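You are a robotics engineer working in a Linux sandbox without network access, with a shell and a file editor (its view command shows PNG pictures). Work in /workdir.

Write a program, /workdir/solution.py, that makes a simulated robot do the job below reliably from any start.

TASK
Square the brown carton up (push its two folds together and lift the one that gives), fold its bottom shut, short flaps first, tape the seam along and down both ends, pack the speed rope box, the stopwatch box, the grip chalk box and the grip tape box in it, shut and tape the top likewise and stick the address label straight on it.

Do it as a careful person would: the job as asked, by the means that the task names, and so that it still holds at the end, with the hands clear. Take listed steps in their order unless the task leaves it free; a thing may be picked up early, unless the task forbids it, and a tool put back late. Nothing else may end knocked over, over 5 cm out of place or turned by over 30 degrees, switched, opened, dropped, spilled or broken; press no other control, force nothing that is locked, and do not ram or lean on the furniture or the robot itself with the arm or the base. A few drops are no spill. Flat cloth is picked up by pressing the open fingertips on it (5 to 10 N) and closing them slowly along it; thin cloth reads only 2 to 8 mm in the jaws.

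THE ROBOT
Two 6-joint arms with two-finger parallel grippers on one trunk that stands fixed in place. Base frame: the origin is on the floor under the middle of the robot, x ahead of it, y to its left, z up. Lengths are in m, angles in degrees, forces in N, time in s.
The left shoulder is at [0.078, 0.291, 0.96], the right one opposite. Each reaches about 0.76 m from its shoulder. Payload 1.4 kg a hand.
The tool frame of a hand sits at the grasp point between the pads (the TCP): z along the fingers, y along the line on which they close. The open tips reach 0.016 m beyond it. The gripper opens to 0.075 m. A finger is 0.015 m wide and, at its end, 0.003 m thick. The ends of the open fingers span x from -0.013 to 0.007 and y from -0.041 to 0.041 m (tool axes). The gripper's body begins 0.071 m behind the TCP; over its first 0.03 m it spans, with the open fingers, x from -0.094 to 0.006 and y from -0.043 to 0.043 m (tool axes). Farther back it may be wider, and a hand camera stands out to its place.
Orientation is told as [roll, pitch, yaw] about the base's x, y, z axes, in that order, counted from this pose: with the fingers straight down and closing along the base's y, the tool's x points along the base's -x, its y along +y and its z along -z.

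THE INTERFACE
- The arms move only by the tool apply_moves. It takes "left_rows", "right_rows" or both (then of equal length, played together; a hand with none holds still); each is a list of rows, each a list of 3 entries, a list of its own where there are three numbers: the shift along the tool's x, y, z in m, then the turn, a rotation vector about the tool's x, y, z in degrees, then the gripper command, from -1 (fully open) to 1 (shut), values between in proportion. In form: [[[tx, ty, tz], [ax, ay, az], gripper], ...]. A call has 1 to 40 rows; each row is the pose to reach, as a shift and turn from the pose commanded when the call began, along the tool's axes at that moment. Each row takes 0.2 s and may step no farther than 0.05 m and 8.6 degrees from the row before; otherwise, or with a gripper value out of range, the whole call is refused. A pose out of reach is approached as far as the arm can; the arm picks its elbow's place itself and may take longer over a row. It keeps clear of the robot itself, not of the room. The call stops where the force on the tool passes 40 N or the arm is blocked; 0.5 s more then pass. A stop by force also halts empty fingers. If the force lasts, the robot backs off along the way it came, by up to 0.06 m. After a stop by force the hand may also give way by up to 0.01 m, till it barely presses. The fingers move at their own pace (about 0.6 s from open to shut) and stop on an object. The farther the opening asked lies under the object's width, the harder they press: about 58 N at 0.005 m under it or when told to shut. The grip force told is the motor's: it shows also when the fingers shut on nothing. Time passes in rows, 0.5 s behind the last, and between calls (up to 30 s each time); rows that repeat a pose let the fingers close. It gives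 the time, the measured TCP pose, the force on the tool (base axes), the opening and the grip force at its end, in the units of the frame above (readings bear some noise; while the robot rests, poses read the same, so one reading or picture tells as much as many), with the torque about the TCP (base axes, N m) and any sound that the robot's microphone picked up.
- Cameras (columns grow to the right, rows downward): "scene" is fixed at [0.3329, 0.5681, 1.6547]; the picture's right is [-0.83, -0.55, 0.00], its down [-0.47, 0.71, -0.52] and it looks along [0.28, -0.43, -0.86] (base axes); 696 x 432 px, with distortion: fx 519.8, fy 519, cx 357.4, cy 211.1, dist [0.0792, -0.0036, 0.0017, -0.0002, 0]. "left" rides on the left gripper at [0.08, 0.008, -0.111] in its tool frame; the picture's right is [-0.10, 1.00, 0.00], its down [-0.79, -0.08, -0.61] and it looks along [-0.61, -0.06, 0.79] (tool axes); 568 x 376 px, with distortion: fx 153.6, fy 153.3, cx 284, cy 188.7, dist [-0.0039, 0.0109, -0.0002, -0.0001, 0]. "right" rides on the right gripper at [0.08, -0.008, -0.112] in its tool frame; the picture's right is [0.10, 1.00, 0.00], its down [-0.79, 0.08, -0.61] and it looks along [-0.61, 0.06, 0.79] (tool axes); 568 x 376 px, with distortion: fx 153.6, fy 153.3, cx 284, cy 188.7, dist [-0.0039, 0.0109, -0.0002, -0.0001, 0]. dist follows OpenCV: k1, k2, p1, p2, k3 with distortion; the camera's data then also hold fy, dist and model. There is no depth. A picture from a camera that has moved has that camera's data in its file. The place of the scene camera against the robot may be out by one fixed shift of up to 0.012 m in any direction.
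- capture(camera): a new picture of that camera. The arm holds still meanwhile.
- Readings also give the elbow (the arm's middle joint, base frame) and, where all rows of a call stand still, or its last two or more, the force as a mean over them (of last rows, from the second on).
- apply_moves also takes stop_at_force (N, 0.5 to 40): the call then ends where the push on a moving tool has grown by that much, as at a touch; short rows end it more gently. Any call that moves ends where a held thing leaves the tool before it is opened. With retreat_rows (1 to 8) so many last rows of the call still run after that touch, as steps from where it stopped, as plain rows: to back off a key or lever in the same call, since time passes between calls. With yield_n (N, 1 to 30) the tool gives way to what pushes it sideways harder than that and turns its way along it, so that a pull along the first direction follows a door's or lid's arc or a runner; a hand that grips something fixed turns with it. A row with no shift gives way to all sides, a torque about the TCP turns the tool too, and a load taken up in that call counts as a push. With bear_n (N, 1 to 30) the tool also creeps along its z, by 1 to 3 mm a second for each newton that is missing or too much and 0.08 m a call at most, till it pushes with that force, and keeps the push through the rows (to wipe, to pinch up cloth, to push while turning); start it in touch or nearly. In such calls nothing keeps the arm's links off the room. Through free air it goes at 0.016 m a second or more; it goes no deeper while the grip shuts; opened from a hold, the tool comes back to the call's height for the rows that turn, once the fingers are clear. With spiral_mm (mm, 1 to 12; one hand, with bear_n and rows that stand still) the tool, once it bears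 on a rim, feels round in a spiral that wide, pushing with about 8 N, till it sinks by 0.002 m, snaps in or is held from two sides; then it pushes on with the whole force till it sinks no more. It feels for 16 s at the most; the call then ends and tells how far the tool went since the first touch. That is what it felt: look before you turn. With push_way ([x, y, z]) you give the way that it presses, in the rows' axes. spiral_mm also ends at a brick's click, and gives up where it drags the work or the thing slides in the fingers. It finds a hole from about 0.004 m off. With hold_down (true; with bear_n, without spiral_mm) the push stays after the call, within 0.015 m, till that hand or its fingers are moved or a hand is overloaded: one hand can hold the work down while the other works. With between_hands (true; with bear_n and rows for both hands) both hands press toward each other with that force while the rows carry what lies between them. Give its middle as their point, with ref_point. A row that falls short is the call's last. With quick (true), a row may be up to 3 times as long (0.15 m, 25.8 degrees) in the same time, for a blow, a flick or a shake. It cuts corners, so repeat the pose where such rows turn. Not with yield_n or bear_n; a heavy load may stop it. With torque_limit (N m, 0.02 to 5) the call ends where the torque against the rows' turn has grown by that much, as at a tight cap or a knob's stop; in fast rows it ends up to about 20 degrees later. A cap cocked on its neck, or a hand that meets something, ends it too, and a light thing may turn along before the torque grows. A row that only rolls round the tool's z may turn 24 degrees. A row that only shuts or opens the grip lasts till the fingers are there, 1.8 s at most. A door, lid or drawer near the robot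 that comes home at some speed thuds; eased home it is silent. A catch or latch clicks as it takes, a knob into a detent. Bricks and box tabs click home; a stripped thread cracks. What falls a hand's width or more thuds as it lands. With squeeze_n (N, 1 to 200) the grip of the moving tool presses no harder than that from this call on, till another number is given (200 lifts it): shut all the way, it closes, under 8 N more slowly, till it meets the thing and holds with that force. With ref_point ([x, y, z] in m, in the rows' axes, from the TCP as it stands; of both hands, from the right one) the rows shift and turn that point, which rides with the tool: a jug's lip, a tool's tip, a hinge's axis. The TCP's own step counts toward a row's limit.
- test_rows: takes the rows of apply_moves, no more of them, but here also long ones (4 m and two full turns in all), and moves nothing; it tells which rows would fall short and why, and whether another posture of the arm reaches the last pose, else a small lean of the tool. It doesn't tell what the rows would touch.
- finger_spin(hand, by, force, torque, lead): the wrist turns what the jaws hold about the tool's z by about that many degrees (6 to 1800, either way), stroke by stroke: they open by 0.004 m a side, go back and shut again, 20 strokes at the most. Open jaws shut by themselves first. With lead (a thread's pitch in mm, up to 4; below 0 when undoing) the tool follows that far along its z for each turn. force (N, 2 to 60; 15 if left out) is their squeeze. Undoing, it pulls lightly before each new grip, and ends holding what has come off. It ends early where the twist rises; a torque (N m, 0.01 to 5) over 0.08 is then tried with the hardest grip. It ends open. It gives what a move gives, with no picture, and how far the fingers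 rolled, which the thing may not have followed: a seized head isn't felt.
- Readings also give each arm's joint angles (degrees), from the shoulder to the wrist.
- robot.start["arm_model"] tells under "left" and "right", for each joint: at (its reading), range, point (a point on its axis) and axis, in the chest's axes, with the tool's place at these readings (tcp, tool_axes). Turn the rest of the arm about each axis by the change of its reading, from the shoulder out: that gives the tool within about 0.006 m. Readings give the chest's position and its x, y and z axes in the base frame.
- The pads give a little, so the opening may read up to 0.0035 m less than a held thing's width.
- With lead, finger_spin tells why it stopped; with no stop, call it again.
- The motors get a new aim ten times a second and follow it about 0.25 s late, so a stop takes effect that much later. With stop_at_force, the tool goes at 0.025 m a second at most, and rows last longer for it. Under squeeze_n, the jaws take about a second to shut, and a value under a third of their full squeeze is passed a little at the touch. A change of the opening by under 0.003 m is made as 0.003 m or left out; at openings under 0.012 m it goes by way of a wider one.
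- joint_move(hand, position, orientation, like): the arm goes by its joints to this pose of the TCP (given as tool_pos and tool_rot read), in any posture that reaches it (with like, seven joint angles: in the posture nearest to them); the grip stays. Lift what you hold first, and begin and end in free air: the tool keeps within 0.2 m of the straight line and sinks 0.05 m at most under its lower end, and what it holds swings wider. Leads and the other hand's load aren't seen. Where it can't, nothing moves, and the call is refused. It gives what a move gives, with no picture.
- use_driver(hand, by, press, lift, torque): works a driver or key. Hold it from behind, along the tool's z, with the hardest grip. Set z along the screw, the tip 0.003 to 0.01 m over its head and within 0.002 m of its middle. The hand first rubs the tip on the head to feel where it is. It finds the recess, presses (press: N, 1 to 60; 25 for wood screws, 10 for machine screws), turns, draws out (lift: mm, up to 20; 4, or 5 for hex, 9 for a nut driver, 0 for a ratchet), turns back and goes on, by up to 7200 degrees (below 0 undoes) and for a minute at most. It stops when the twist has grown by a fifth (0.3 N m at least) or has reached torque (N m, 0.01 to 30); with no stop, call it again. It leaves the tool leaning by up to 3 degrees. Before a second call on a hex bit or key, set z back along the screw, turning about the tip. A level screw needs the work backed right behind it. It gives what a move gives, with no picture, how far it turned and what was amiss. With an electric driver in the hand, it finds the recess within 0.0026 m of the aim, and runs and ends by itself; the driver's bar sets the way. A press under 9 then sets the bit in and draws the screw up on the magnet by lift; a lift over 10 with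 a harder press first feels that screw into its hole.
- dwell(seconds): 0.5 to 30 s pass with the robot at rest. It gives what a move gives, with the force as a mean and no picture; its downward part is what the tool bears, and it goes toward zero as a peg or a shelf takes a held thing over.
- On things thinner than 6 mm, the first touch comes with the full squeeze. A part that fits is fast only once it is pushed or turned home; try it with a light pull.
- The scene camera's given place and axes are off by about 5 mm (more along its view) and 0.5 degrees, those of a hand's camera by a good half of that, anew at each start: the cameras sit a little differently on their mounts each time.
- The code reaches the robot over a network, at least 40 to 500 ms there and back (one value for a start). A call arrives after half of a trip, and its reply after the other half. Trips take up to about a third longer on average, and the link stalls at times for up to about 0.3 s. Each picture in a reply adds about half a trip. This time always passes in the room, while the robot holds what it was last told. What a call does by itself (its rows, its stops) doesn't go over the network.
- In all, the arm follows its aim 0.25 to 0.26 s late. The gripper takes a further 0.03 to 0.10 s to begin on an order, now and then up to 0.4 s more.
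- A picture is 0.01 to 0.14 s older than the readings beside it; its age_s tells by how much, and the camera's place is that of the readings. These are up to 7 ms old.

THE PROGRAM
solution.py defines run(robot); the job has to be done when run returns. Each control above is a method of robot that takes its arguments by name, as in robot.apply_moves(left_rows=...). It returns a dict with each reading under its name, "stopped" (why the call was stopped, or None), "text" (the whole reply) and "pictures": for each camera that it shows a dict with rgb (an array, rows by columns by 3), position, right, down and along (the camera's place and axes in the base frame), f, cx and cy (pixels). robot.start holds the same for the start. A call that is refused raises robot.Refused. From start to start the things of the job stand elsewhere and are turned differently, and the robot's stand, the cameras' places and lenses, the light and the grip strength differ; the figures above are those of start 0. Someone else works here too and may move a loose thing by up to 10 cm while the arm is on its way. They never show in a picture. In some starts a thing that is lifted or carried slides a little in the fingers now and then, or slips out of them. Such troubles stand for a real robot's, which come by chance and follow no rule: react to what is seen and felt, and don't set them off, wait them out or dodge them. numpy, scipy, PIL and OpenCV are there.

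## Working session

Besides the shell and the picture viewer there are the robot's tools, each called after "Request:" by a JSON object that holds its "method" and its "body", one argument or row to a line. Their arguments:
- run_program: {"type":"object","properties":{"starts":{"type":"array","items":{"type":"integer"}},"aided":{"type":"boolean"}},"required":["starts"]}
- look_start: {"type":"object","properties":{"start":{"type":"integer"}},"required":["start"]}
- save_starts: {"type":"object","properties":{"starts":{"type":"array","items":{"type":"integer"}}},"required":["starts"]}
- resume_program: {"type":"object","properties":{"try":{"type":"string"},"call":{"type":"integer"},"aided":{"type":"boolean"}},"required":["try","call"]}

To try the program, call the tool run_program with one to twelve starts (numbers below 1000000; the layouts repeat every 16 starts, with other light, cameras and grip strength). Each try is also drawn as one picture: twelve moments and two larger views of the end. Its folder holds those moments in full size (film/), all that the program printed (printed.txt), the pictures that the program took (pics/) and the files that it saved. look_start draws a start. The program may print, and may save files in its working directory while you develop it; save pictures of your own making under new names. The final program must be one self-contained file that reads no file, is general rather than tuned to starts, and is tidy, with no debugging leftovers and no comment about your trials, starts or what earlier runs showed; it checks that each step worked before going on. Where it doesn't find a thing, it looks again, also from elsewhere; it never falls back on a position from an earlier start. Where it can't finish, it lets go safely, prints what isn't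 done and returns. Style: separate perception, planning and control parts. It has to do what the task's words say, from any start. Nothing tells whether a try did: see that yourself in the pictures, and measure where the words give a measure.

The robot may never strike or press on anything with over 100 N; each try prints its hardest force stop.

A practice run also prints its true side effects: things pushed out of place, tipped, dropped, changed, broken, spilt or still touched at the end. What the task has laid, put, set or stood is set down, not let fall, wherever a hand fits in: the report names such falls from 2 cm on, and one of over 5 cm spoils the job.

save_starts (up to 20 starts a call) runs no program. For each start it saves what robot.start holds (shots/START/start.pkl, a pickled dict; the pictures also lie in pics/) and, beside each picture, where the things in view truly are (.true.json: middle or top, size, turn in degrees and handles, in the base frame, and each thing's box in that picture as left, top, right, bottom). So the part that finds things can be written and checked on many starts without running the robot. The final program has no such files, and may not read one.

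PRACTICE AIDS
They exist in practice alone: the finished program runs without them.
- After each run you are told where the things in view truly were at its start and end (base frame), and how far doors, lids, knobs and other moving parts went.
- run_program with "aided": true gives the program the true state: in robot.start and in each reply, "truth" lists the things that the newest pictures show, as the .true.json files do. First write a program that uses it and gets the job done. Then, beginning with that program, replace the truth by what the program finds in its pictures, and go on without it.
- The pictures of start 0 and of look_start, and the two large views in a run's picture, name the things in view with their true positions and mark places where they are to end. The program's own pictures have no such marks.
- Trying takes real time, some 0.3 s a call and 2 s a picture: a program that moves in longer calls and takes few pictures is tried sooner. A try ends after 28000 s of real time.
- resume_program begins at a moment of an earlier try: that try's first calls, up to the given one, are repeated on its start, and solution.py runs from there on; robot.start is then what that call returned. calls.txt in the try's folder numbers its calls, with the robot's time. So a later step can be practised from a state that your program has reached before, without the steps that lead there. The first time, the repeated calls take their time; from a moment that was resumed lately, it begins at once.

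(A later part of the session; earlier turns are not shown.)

```bash
cd /workdir; wc -l dev/src/*.py; ls runs | tail -20
```

```text
   255 dev/src/00_geometry.py
   326 dev/src/05_models.py
   353 dev/src/08_seeing.py
   171 dev/src/10_calibration.py
   111 dev/src/12_tracking.py
   386 dev/src/20_gestures.py
   241 dev/src/25_planning.py
   236 dev/src/30_control.py
   315 dev/src/35_worker.py
   870 dev/src/40_skills.py
    21 dev/src/60_job.py
  3285 total
103_start15
103_start4
103_start8
103_start9
104_start16
104_start17
104_start18
104_start19
104_start21
104_start22
104_start23
104_start26
105_start16
105_start17
105_start18
105_start19
105_start21
105_start22
105_start23
105_start26
```

```bash
cd /workdir/dev; cat src/30_control.py src/35_worker.py
```

```text
# =====================================================================================
# Control: motion of the two hands
# =====================================================================================

class Hands:
    """Moves the hands along paths of true poses, making up for the joints' offsets, give and friction."""

    FRICTION, LOAD_FRICTION = vec(0.45, 0.33, 0.3, 0.75, 0.7, 0.75), 0.17
    STIFFNESS, GREATEST_GIVE = np.radians(vec(80, 80, 80, 10, 10, 10)), vec(9.6, 9.6, 9.6, 13, 25, 13)

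    def __init__(self, robot):
        self.robot, self.reading, self.heard = robot, robot.start, []
        self.arms = {hand: Arm(hand) for hand in HANDS}
        self.sent = {hand: self.read_pose(hand) for hand in HANDS}
        self.jaws = {hand: WIDE for hand in HANDS}
        self.load = {hand: None for hand in HANDS}
        self.aim, self.lead, self.trim, self.push = {}, {}, {}, {}
        for hand, arm in self.arms.items():
            arm.mount = arm.nominal_mount = self.sent[hand].inverse() @ Camera(robot.start["pictures"][hand]).pose
            self.aim_at_rest(hand)

    # ---- readings

    def call(self, control, **arguments):
        reply = getattr(self.robot, control)(**arguments)
        if "left_tool_pos" in reply:
            self.reading = reply
        self.heard += [word for line in re.findall(r"heard: (.*)", reply["text"]) for word in re.findall(r"\w+", line)]
        return reply

    def read_pose(self, hand):
        return Pose(self.reading[hand + "_tool_pos"], from_rpy(*self.reading[hand + "_tool_rot"]))

    def readings(self, hand):
        return np.delete(np.array(self.reading[hand + "_joint angles"], float), 2)

    def opening(self, hand):
        return self.reading[hand + "_width"]

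    def torques(self, hand, angles, wrench):
        """The joints' torques that exert this wrench and bear what the hand carries."""
        arm = self.arms[hand]
        if self.load[hand]:
            weight, centre = self.load[hand]
            wrench = wrench + weight * np.r_[Z, np.cross(arm.tool(angles).R @ centre, Z)]
        return arm.jacobian(angles).T @ wrench

    def angles(self, hand):
        """The joints' true angles."""
        arm = self.arms[hand]
        angles = self.readings(hand) + arm.offsets
        return angles - arm.FLEX * (arm.weight(angles) + self.torques(hand, angles, self.push[hand]))

    def pose(self, hand):
        """Where the tool truly is."""
        return self.arms[hand].tool(self.angles(hand))

    def target(self, hand):
        """Where the tool was last told to be."""
        return self.arms[hand].tool(self.aim[hand])

    def lag(self, hand):
        """By how much the fingertips fall short of their target."""
        return self.target(hand).at(TIP) - self.pose(hand).at(TIP)

    def exerted(self, hand):
        """The force that the tool exerts, from how far the joints are held back."""
        arm, angles = self.arms[hand], self.angles(hand)
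        told = Arm(hand).solve(self.sent[hand]) - self.lead[hand] - self.trim[hand]
        torque = self.STIFFNESS * (told - self.readings(hand)) - self.torques(hand, angles, np.zeros(6))
        J = arm.jacobian(angles)
        at_tip = J[:3] + np.cross(J[3:].T, arm.tool(angles).R @ TIP).T
        weight = 1 / (self.STIFFNESS * self.FRICTION + self.LOAD_FRICTION * abs(arm.weight(angles)))
        return np.linalg.lstsq(at_tip.T * weight[:, None], torque * weight, rcond=None)[0]

    def picture(self, hand):
        """A view from a hand's camera, with the robot's own parts marked in it."""
        view, arm, other = View(self.call("capture", camera=hand)["pictures"][hand], hand), self.arms[hand], OTHER[hand]
        view.angles, view.pose = self.angles(hand) - arm.offsets, self.pose(hand) @ arm.mount
        view.hidden = gripper_mask(view, arm, self.opening(hand))
        own = arm_balls(arm, self.angles(hand), self.opening(hand))[-11:]
        view.mark_robot(np.vstack([own, arm_balls(self.arms[other], self.angles(other), self.opening(other))]))
        return view

    # ---- motion

    def aim_at_rest(self, hand):
        self.lead[hand], self.trim[hand], self.push[hand] = np.zeros((3, 6))
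        self.aim[hand] = self.angles(hand)

    def order(self, hand, angles, wrench):
        """The readings to ask for, friction aside, to stand at these angles with this wrench; and the friction there."""
        arm, torques = self.arms[hand], self.torques(hand, angles, wrench)
        borne = arm.weight(angles) + torques
        return (angles - arm.offsets + arm.FLEX * borne + torques / self.STIFFNESS,
                self.FRICTION + self.LOAD_FRICTION * abs(borne) / self.STIFFNESS)

    def bearable(self, hand, angles, wrench):
        """As much of the wrench as the joints can exert without the robot taking the arm for blocked."""
        idle, friction = self.order(hand, angles, np.zeros(6))
        give = (1 + self.LOAD_FRICTION) * abs(self.order(hand, angles, wrench)[0] - idle)
        return wrench / max(1, (give / (self.GREATEST_GIVE - friction)).max())

    def play(self, tracks, rest=1, **options):
        """Plays tracks of (angles, jaws, wrench), one entry a row, for one hand or both together."""
        rows = {}
        for hand, track in tracks.items():
            arm, lead, trim = self.arms[hand], self.lead[hand], self.trim[hand]
            last, rows[hand] = self.order(hand, self.aim[hand], self.push[hand])[0], []
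            for angles, jaws, wrench in track + track[-1:] * rest:
                order, friction = self.order(hand, angles, wrench)
                lead = np.clip(lead + 6 * (order - last), -friction, friction)
                trim, last = trim * np.exp(-abs(order - last) / 12), order
                rows[hand].append((arm.nominal(np.clip(order + lead + trim, arm.LOW + 0.3, arm.HIGH - 0.3)), jaws))
            self.aim[hand], self.lead[hand], self.trim[hand], self.push[hand] = angles, lead, trim, wrench
        steps, last = [], {hand: self.sent[hand] for hand in tracks}
        for row in zip(*rows.values()):
            gaps = np.array([last[hand].gap(pose) for hand, (pose, _) in zip(tracks, row)])
            parts = int((gaps / (0.048, 8.3)).max()) + 1
            steps += [{hand: (last[hand].blend(pose, k / parts), jaws) for hand, (pose, jaws) in zip(tracks, row)}
                      for k in range(1, parts + 1)]
            last = {hand: pose for hand, (pose, _) in zip(tracks, row)}
        for begin in range(0, len(steps), 40):
            self.send(steps[begin:begin + 40], options)

    def send(self, steps, options):
        arguments = {}
        for hand in steps[0]:
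            back = self.sent[hand].inverse()
            moves = [(back @ step[hand][0], step[hand][1]) for step in steps]
            arguments[hand + "_rows"] = [[move.p.tolist(), rotvec(move.R).tolist(), float(np.clip(1 - 2 * jaws / WIDE, -1, 1))]
                                         for move, jaws in moves]
            self.sent[hand], self.jaws[hand] = steps[-1][hand]
        try:
            reply = self.call("apply_moves", **arguments, **options)
            trouble = reply["stopped"] or "out of reach" in reply["text"] and "a pose was out of reach"
        except self.robot.Refused as refusal:
            trouble = str(refusal)
        if trouble:
            for hand in HANDS:
                self.resync(hand)
            raise Failed(trouble)

    def resync(self, hand):
        """Makes the commanded pose known again after a call that ended early."""
        pose = self.read_pose(hand)
        with contextlib.suppress(self.robot.Refused):
            self.call("joint_move", hand=hand, position=pose.p.tolist(), orientation=to_rpy(pose.R).tolist(),
                      like=list(self.reading[hand + "_joint angles"]))
        self.sent[hand] = pose
        self.aim_at_rest(hand)

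    def follow(self, speed=0.12, spin=30.0, rest=1, curved=False, options=None, **paths):
        """Moves through waypoints (poses or Ways), given per hand; both hands keep in step.

        Legs are straight, or with `curved` straight in joint space."""
        tracks = {hand: [] for hand in paths}
        state = {hand: (self.target(hand), self.aim[hand], self.jaws[hand], self.push[hand]) for hand in paths}
        for ways in zip(*paths.values()):
            goal, count = {}, 1
            for hand, way in zip(paths, ways):
                way = way if isinstance(way, Way) else Way(way)
                before, angles_before, jaws, wrench_before = state[hand]
                pose = way.pose_for(self.arms[hand]) if way.pose else before
                angles = self.reach(hand, pose) if way.pose else angles_before
                wrench = wrench_before if way.push is None else np.r_[way.push, np.cross(pose.R @ way.at, way.push)]
                goal[hand] = (pose, angles, jaws if way.jaws is None else way.jaws, self.bearable(hand, angles, wrench))
                distance, angle = before.gap(pose)
                seconds = max(distance / speed, angle / spin, abs(angles - angles_before).max() / (1.5 * spin),
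                              np.linalg.norm((wrench - wrench_before)[:3]) / 12)
                count = max(count, int(np.ceil(seconds / 0.2 - 1e-3)))
            for hand in paths:
                (a, qa, _, wa), (b, qb, jaws, wb) = state[hand], goal[hand]
                tracks[hand] += [(qa + t * (qb - qa) if curved or a is b else self.reach(hand, a.blend(b, t)),
                                  jaws, wa + t * (wb - wa)) for t in np.arange(1, count + 1) / count]
            state = goal
        for hand, track in tracks.items():
            (before, _, _), (angles, jaws, wrench) = ([(self.aim[hand], 0, 0)] + track)[-2:]
            track[-1:-1] = [(before + t * (angles - before), jaws, wrench) for t in (0.6, 0.88) if rest]
        self.play(tracks, rest, **(options or {}))

    def reach(self, hand, pose):
        angles = self.arms[hand].solve(pose)
        if self.arms[hand].margin(angles) < -4:
            raise Failed(f"the {hand} hand cannot reach {np.round(pose.p, 3).tolist()}")
        return angles

    def move(self, hand, *waypoints, **settings):
        self.follow(**{hand: waypoints}, **settings)

    def together(self, *moments, **settings):
        """Moves through moments, each of which gives the waypoints of the hands by name."""
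        self.follow(**{hand: [moment[hand] for moment in moments] for hand in moments[0]}, **settings)

    def shift(self, hand, by, **settings):
        self.move(hand, self.arms[hand].eased(self.target(hand) + by), **settings)

    def settle(self, *hands, within=0.002):
        """In free air, trims away what the hands are off their targets."""
        for _ in range(3):
            off = [hand for hand in hands if np.linalg.norm(self.lag(hand)) > within]
            if not off:
                return
            for hand in off:
                error, friction = self.aim[hand] - self.angles(hand), self.order(hand, self.aim[hand], self.push[hand])[1]
                way, astray = np.sign(error), abs(error) > 0.12
                ahead = np.clip(way * (self.lead[hand] + self.trim[hand] + error), 0.8 * friction, friction + 1.5)
                self.lead[hand] = np.where(astray, way * friction, self.lead[hand])
                self.trim[hand] = np.where(astray, way * (ahead - friction), self.trim[hand])
            self.follow(**{hand: [Way()] for hand in off})

    def relieve(self, hand):
        """Stops the hand pressing on whatever holds it off its target; returns whether anything did."""
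        lag = self.lag(hand)
        if np.linalg.norm(lag) > 0.008:
            self.move(hand, Way(self.target(hand) - lag + 0.002 * unit(lag), push=FREE), speed=0.05, rest=2)
        return np.linalg.norm(lag) > 0.008

    def lower(self, hand, way):
        """Goes to a waypoint bit by bit, and stays where something bears the hand first; returns whether it got there."""
        start, goal = self.target(hand), way.pose_for(self.arms[hand])
        for share in np.linspace(0, 1, 2 + int(start.gap(goal)[0] / 0.011))[1:]:
            self.move(hand, start.blend(goal, share), speed=0.04, rest=2)
            if self.lag(hand)[2] < -0.007 and self.relieve(hand):
                return False
        return True

    def set_jaws(self, hand, *openings):
        self.move(hand, *[Way(jaws=opening) for opening in openings], rest=3)

    def grip(self, hand, squeeze):
        """Shuts the jaws with this force and returns the opening at which they stopped."""
        self.move(hand, Way(jaws=SHUT), rest=6, options={"squeeze_n": squeeze})
        return self.opening(hand)


# =====================================================================================
# Control: going about, looking, taking and setting down
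# =====================================================================================

# Joint angles for the survey, the same for both arms, and what is added to them from round to round.
SURVEY = [(5, 10, 85, 80, 90, 0), (-20, 35, 75, 60, 55, 10), (-15, 15, 115, 25, 110, -35), (0, -10, 130, 55, 65, -45),
          (15, 45, 55, 80, 80, -85), (28, 20, 100, 75, 100, -10), (20, 35, 90, 35, 85, 45), (5, 45, 65, 75, 120, 80),
          (-25, 10, 115, 65, 125, -10), (-5, 55, 40, 85, 85, -15), (15, -15, 120, 75, 90, 10), (-15, 10, 85, 65, 90, 0)]
SURVEY_CHANGES = [(0, 0, 0, 0, 0, 0), (-3, -3, -3, -2, -8, 12), (-2, -5, 0, -6, 8, -12)]


class Cargo:
    """A thing in the jaws, in the tool's frame, with the opening that it gave and the place that it was taken from."""

    def __init__(self, name, origin, grasp, width):
        self.name, self.origin, self.width = name, origin, width
        self.thing = origin.but(pose=grasp.inverse())

    @property
    def grasp(self):
        return self.thing.pose.inverse()


class Worker:
    """Joins eyes, plans and hands, and keeps what is known of the things."""

    def __init__(self, robot):
        self.hands, self.things = Hands(robot), {}
        self.planner = Planner(self.hands.arms, self.things)
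        self.cargo, self.pinching, self.first_seen, self.packed = {}, set(), {}, {}
        self.lens, self.neutral = {}, {}

    @property
    def carton(self):
        return self.things["carton"]

    def idle(self, hand):
        return hand not in self.cargo and hand not in self.pinching and not self.hands.push[hand].any()

    def until(self, done, act, what, tries=3):
        """Acts until it is seen to be done; picks itself up after mishaps."""
        for _ in range(tries):
            if done():
                return
            try:
                act()
            except Failed as mishap:
                print(f"While trying to {what}: {mishap}")
                self.recover()
        if not done():
            raise Failed(f"could not {what}")

    def recover(self):
        """Takes the hands off everything but what they still carry, and looks at the carton and at anything dropped."""
        dropped = []
        for hand in HANDS:
            if hand in self.cargo and not self.holds(hand):
                cargo, tool = self.cargo[hand], self.hands.pose(hand)
                dropped.append(cargo.name)
                self.release(hand, cargo.origin.put(*tool.at(cargo.thing.pose.p)[:2], (tool @ cargo.thing.pose).yaw))
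            with contextlib.suppress(Failed):
                self.back_off(hand)
        with contextlib.suppress(Failed):
            self.look("carton", *self.carton.likely_upsets(), flaps=self.carton.loose_flaps())
        for name in dropped:
            thing = self.things[name]
            if isinstance(thing, Box) and self.carton.surrounds(thing.pose.p) and min(self.carton.lower) > 80:
                self.stow(thing.but(pose=thing.pose + 0.008 * Z))
                with contextlib.suppress(Failed):
                    self.look_inside()
            else:
                self.find_dropped(name, thing)

    def back_off(self, hand):
        hands = self.hands
        hands.move(hand, Way(push=FREE))
        hands.relieve(hand)
        if hand not in self.cargo:
            hands.load[hand] = None
            self.pinching.discard(hand)
            if hands.opening(hand) > 0.001:
                hands.set_jaws(hand, min(WIDE, hands.opening(hand) + 0.012))
        tool = hands.target(hand)
        if tool.p[2] < 0.98:
            hands.move(hand, Way(tool) + (0.05 * Z - 0.03 * tool.R[:, 2]), speed=0.06)

    # ---- free motion

    def limbs(self):
        hands = self.hands
        return {hand: Limb(hands.arms[hand], hands.aim[hand], hands.jaws[hand] if hand not in self.cargo else self.cargo[hand].width,
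                           thing_balls(self.cargo[hand].thing) if hand in self.cargo else NOTHING) for hand in HANDS}

    def go(self, **ways):
        """Takes the hands through free air to these waypoints; an idle hand makes room."""
        hands = self.hands
        goals = {hand: hands.reach(hand, way.pose_for(hands.arms[hand])) for hand, way in ways.items()}
        limbs = self.limbs()
        plan, slack = self.planner.routes(limbs, goals)
        for hand in set(HANDS) - set(ways):
            crowded = apart(limbs[hand].balls(), limbs[OTHER[hand]].at(goals[OTHER[hand]]).balls()) < 0.12
            if (slack < 0 or crowded) and self.idle(hand) and abs(limbs[hand].angles - PARK).max() > 1:
                roomy = self.planner.routes(limbs, {hand: PARK, **goals})
                plan, slack = roomy if roomy[1] > min(slack, 0) - 0.005 else (plan, slack)
        if slack < -0.035:
            raise Failed("there is no free way for the hands")
        for hand, postures in plan:
            path = [Way(hands.arms[hand].tool(posture), push=FREE) for posture in postures]
            jaws = ways[hand].jaws if hand in ways and hand not in self.cargo else None
            hands.move(hand, *path, Way(jaws=jaws), curved=True, speed=0.12 if hand in self.cargo else 0.2, spin=40, rest=2)

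    def take_posture(self, **postures):
        self.go(**{hand: Way(self.hands.arms[hand].tool(posture)) for hand, posture in postures.items()})

    def park(self, *hands):
        self.take_posture(**dict.fromkeys(hands, PARK))

    # ---- looking

    def survey(self):
        """Looks at the table from many postures, calibrates the arms and finds all things; looks again while one is missing."""
        hands, views = self.hands, []
        for change in SURVEY_CHANGES:
            for posture in np.add(SURVEY, change):
                hands.follow(speed=0.2, spin=40, rest=4, curved=True, **{hand: [hands.arms[hand].tool(posture)] for hand in HANDS})
                views += [hands.picture(hand) for hand in HANDS]
            self.stock(views)
            missing = [name for name in ("carton", "mat", "tape gun", "label feeder", *Box.KINDS) if not self.things.get(name)]
            if not missing:
                return
        raise Failed(f"the {missing[0]} is nowhere to be seen")

    def stock(self, views):
        for view in views:
            self.lens[view.name] = copy.copy(view)
            self.lens[view.name].clear_to = np.where(view.hidden, 0, 9).astype(np.float32)
        for hand in HANDS:
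            self.neutral[hand] = np.median(np.vstack([view.table_tints() for view in views if view.name == hand]), 0)
        for view in views:
            view.balance(self.neutral[view.name])
        self.things.update(take_stock(self.hands.arms, views))
        for hand in HANDS:
            self.hands.aim_at_rest(hand)
        self.first_seen = dict(self.things)

    def picture(self, hand):
        view = self.hands.picture(hand)
        view.balance(self.neutral[hand], hulls(self.in_sight(None)))
        return view

    def view(self, hand, points, hiding, earlier=(), facing=None):
        """A picture of these points; an idle hand first goes where it sees them well, and otherwise than the earlier views."""
        if self.idle(hand):
            limbs = self.limbs()
            posture = self.planner.lookout(limbs[hand], limbs[OTHER[hand]], self.lens[hand], points, hiding,
                                           [view.pose.p for view in earlier], facing)
            if posture is not limbs[hand].angles:
                self.take_posture(**{hand: posture})
        return self.picture(hand)

    def in_sight(self, name):
        """All other things that may hide the named one."""
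        held = [cargo.thing.but(pose=self.hands.pose(hand) @ cargo.thing.pose) for hand, cargo in self.cargo.items() if cargo.name != name]
        return self.planner.others(name) + held + [box.but(pose=self.carton.pose @ box.pose) for box in self.packed.values()]

    def look(self, name, *guesses, hands=HANDS, views=(), flaps=None):
        """Finds a thing anew, at one of the guesses or around the first, and looks again from elsewhere until it has."""
        guesses, views = guesses or (self.things[name],), list(views)
        self.things[name] = guesses[0]
        for extent, turns in ((0.12, 30), (0.12, 30), (0.2, 90), (0.35, 180)):
            known = self.in_sight(name)
            if not views or extent > 0.12:
                idle = [hand for hand in hands if self.idle(hand)]
                for hand in [*hands, *idle * (len(idle) < len(hands))]:
                    views.append(self.view(hand, guesses[0].corners(), hulls(known), views))
            found = self.identify(name, guesses, views, known, extent, turns, flaps)
            if found:
                self.things[name] = found
                return found
            views, hands = (views, HANDS) if extent > 0.12 else ([], hands)
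        raise Failed(f"the {name} is nowhere to be seen")

    def identify(self, name, guesses, views, known, extent, turns, flaps):
        return recognise(guesses, views, known, extent, turns, flaps or {})

    def confirm(self, name, *hands):
        """Makes sure, from where the hands are about to take hold, that the thing has not been moved."""
        before, poses = self.things[name], [self.hands.target(hand) for hand in hands]
        found = self.look(name, hands=hands, views=[self.picture(hand) for hand in hands])
        distance, angle = found.pose.gap(before.pose)
        if distance > 0.015 or angle > 10:
            raise Failed(f"the {name} has been moved")
        if any(pose.gap(self.hands.target(hand))[0] > 0.001 for hand, pose in zip(hands, poses)):
            self.go(**{hand: Way(pose) for hand, pose in zip(hands, poses)})
        return found

    def check_cargo(self, hand, views):
        """Takes over how the thing lies in the jaws, and returns the grasp."""
        cargo = self.cargo[hand]
        found = fit_in_hand(cargo.thing, self.hands.pose(hand), views, hulls(self.in_sight(cargo.name)))
        if not self.holds(hand):
            raise Failed(f"the {cargo.name} has slipped out of the fingers")
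        cargo.thing = found or cargo.thing
        return cargo.grasp

    def sees_tape(self):
        """Whether the tape is seen to run along the seam and well down both end walls."""
        carton, hiding = self.carton, hulls(self.in_sight("carton"))
        views = [self.view(hand, tape_track(carton, stretch)[0].reshape(-1, 3), hiding, facing=carton.pose.R @ facing)
                 for hand, stretch, facing in (("right", (0.105, 0.15), X), ("left", (-0.15, 0.1), unit(Z - X)))]
        carton = self.look("carton", views=views)
        return self.judge_tape(carton, views, hiding)

    def judge_tape(self, carton, views, hiding):
        return bare_length(carton, views, hiding) < 0.012

    def look_inside(self):
        """Finds out, from above, how the packed boxes lie; looks elsewhere for the last one if it is not among them."""
        self.go(right=Packing(self.carton).way_out()[-1])
        views = [self.picture("right"), self.view("left", self.carton.corners(), [])]
        carton = self.look("carton", hands=["left"], views=views)
        self.packed = self.judge_inside(carton, views[0], self.packed)
        name, box = [*self.packed.items()][-1]
        if box.filled < 0.15:
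            del self.packed[name]
            self.find_dropped(name, self.first_seen[name].put(*carton.pose.at(box.pose.p)[:2], box.pose.yaw))

    def find_dropped(self, name, guess):
        """Looks for a thing that has got loose; a box that lies in the carton counts as packed."""
        with contextlib.suppress(Failed):
            self.look(name, guess)
        if isinstance(guess, Box) and self.carton.surrounds(self.things[name].pose.p):
            self.stow(self.things[name])

    def judge_inside(self, carton, view, packed):
        return fit_contents(carton, view, packed)

    def finish(self):
        """Sets down whatever is still held, and takes the hands clear."""
        for hand in HANDS:
            with contextlib.suppress(Failed):
                if not self.idle(hand):
                    self.back_off(hand)
                if hand in self.cargo:
                    self.put_back(hand)
        with contextlib.suppress(Failed):
            self.park(*HANDS)

    # ---- taking and setting down

    def holds(self, hand):
        """A label is too thin to be felt."""
        return self.hands.opening(hand) > 0.5 * self.cargo[hand].width - 0.002

    def descend(self, hand, pose, back, within=0.002):
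        """Brings the hand exactly to a pose, from this far back."""
        hands = self.hands
        hands.move(hand, Way(pose) + back, rest=2)
        hands.settle(hand, within=within)
        hands.move(hand, pose, speed=0.05, rest=2)
        if -hands.lag(hand) @ unit(back) > 0.008 or np.linalg.norm(hands.lag(hand)) > 0.016:
            raise Failed("the fingers met something")

    def pick(self, hand, name, grasp, width, squeeze, back=Z):
        """Takes hold of a thing; the grasp is a waypoint in its frame."""
        self.go(**{hand: Way(self.things[name].pose @ grasp.pose, grasp.jaws) + 0.09 * back})
        thing = self.confirm(name, hand)
        self.descend(hand, thing.pose @ grasp.pose, 0.04 * back, 0.006 if isinstance(thing, Box) else 0.002)
        opening = self.hands.grip(hand, squeeze)
        if not width - 0.005 < opening < width + 0.012:
            raise Failed(f"the fingers did not get hold of the {name}")
        self.cargo[hand], self.things[name] = Cargo(name, thing, grasp.pose, opening), None
        self.hands.load[hand] = thing.WEIGHT, grasp.pose.local(thing.CENTRE_OF_MASS)

    def release(self, hand, thing):
        self.things[self.cargo.pop(hand).name], self.hands.load[hand] = thing, None

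    def stow(self, box):
        """From now on the box belongs to the carton's contents."""
        self.packed[box.name], self.things[box.name] = box.but(pose=self.carton.pose.inverse() @ box.pose), None

    def set_down(self, hand, thing, jaws):
        """Lowers what the hand holds from just above this place, lets go of it and rises."""
        hands, pose = self.hands, thing.pose @ self.cargo[hand].grasp
        hands.lower(hand, Way(pose + 0.002 * Z))
        self.release(hand, thing)
        hands.move(hand, hands.target(hand) - 0.002 * Z, Way(jaws=jaws), rest=4)
        hands.move(hand, Way(hands.target(hand)) + 0.07 * Z)

    def carry(self, hand, thing, jaws):
        """Carries what the hand holds to this place, low over the table, and sets it down."""
        self.hands.shift(hand, 0.03 * Z)
        self.go(**{hand: Way(thing.pose @ self.cargo[hand].grasp) + 0.03 * Z})
        self.set_down(hand, thing, jaws)

    def put_back(self, hand):
        self.carry(hand, self.cargo[hand].origin, min(WIDE, self.cargo[hand].width + 0.03))

    def pinch(self, hand, pose_on, back, jaws=0.05, squeeze=30):
        """Takes hold of a flap at pose_on(carton)."""
        self.go(**{hand: Way(pose_on(self.carton), jaws) + back})
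        self.hands.move(hand, pose_on(self.carton), speed=0.06, rest=2)
        self.close_on_flap(hand, squeeze)

    def close_on_flap(self, hand, squeeze, widest=0.01):
        self.pinching.add(hand)
        if not 0.001 < self.hands.grip(hand, squeeze) < widest:
            raise Failed("the fingers did not get hold of the flap")

    def unpinch(self, hand, away, openings=(0.015, 0.03)):
        self.hands.move(hand, *[Way(jaws=opening, push=FREE) for opening in openings], rest=2)
        self.pinching.discard(hand)
        self.hands.shift(hand, away, speed=0.08)
```

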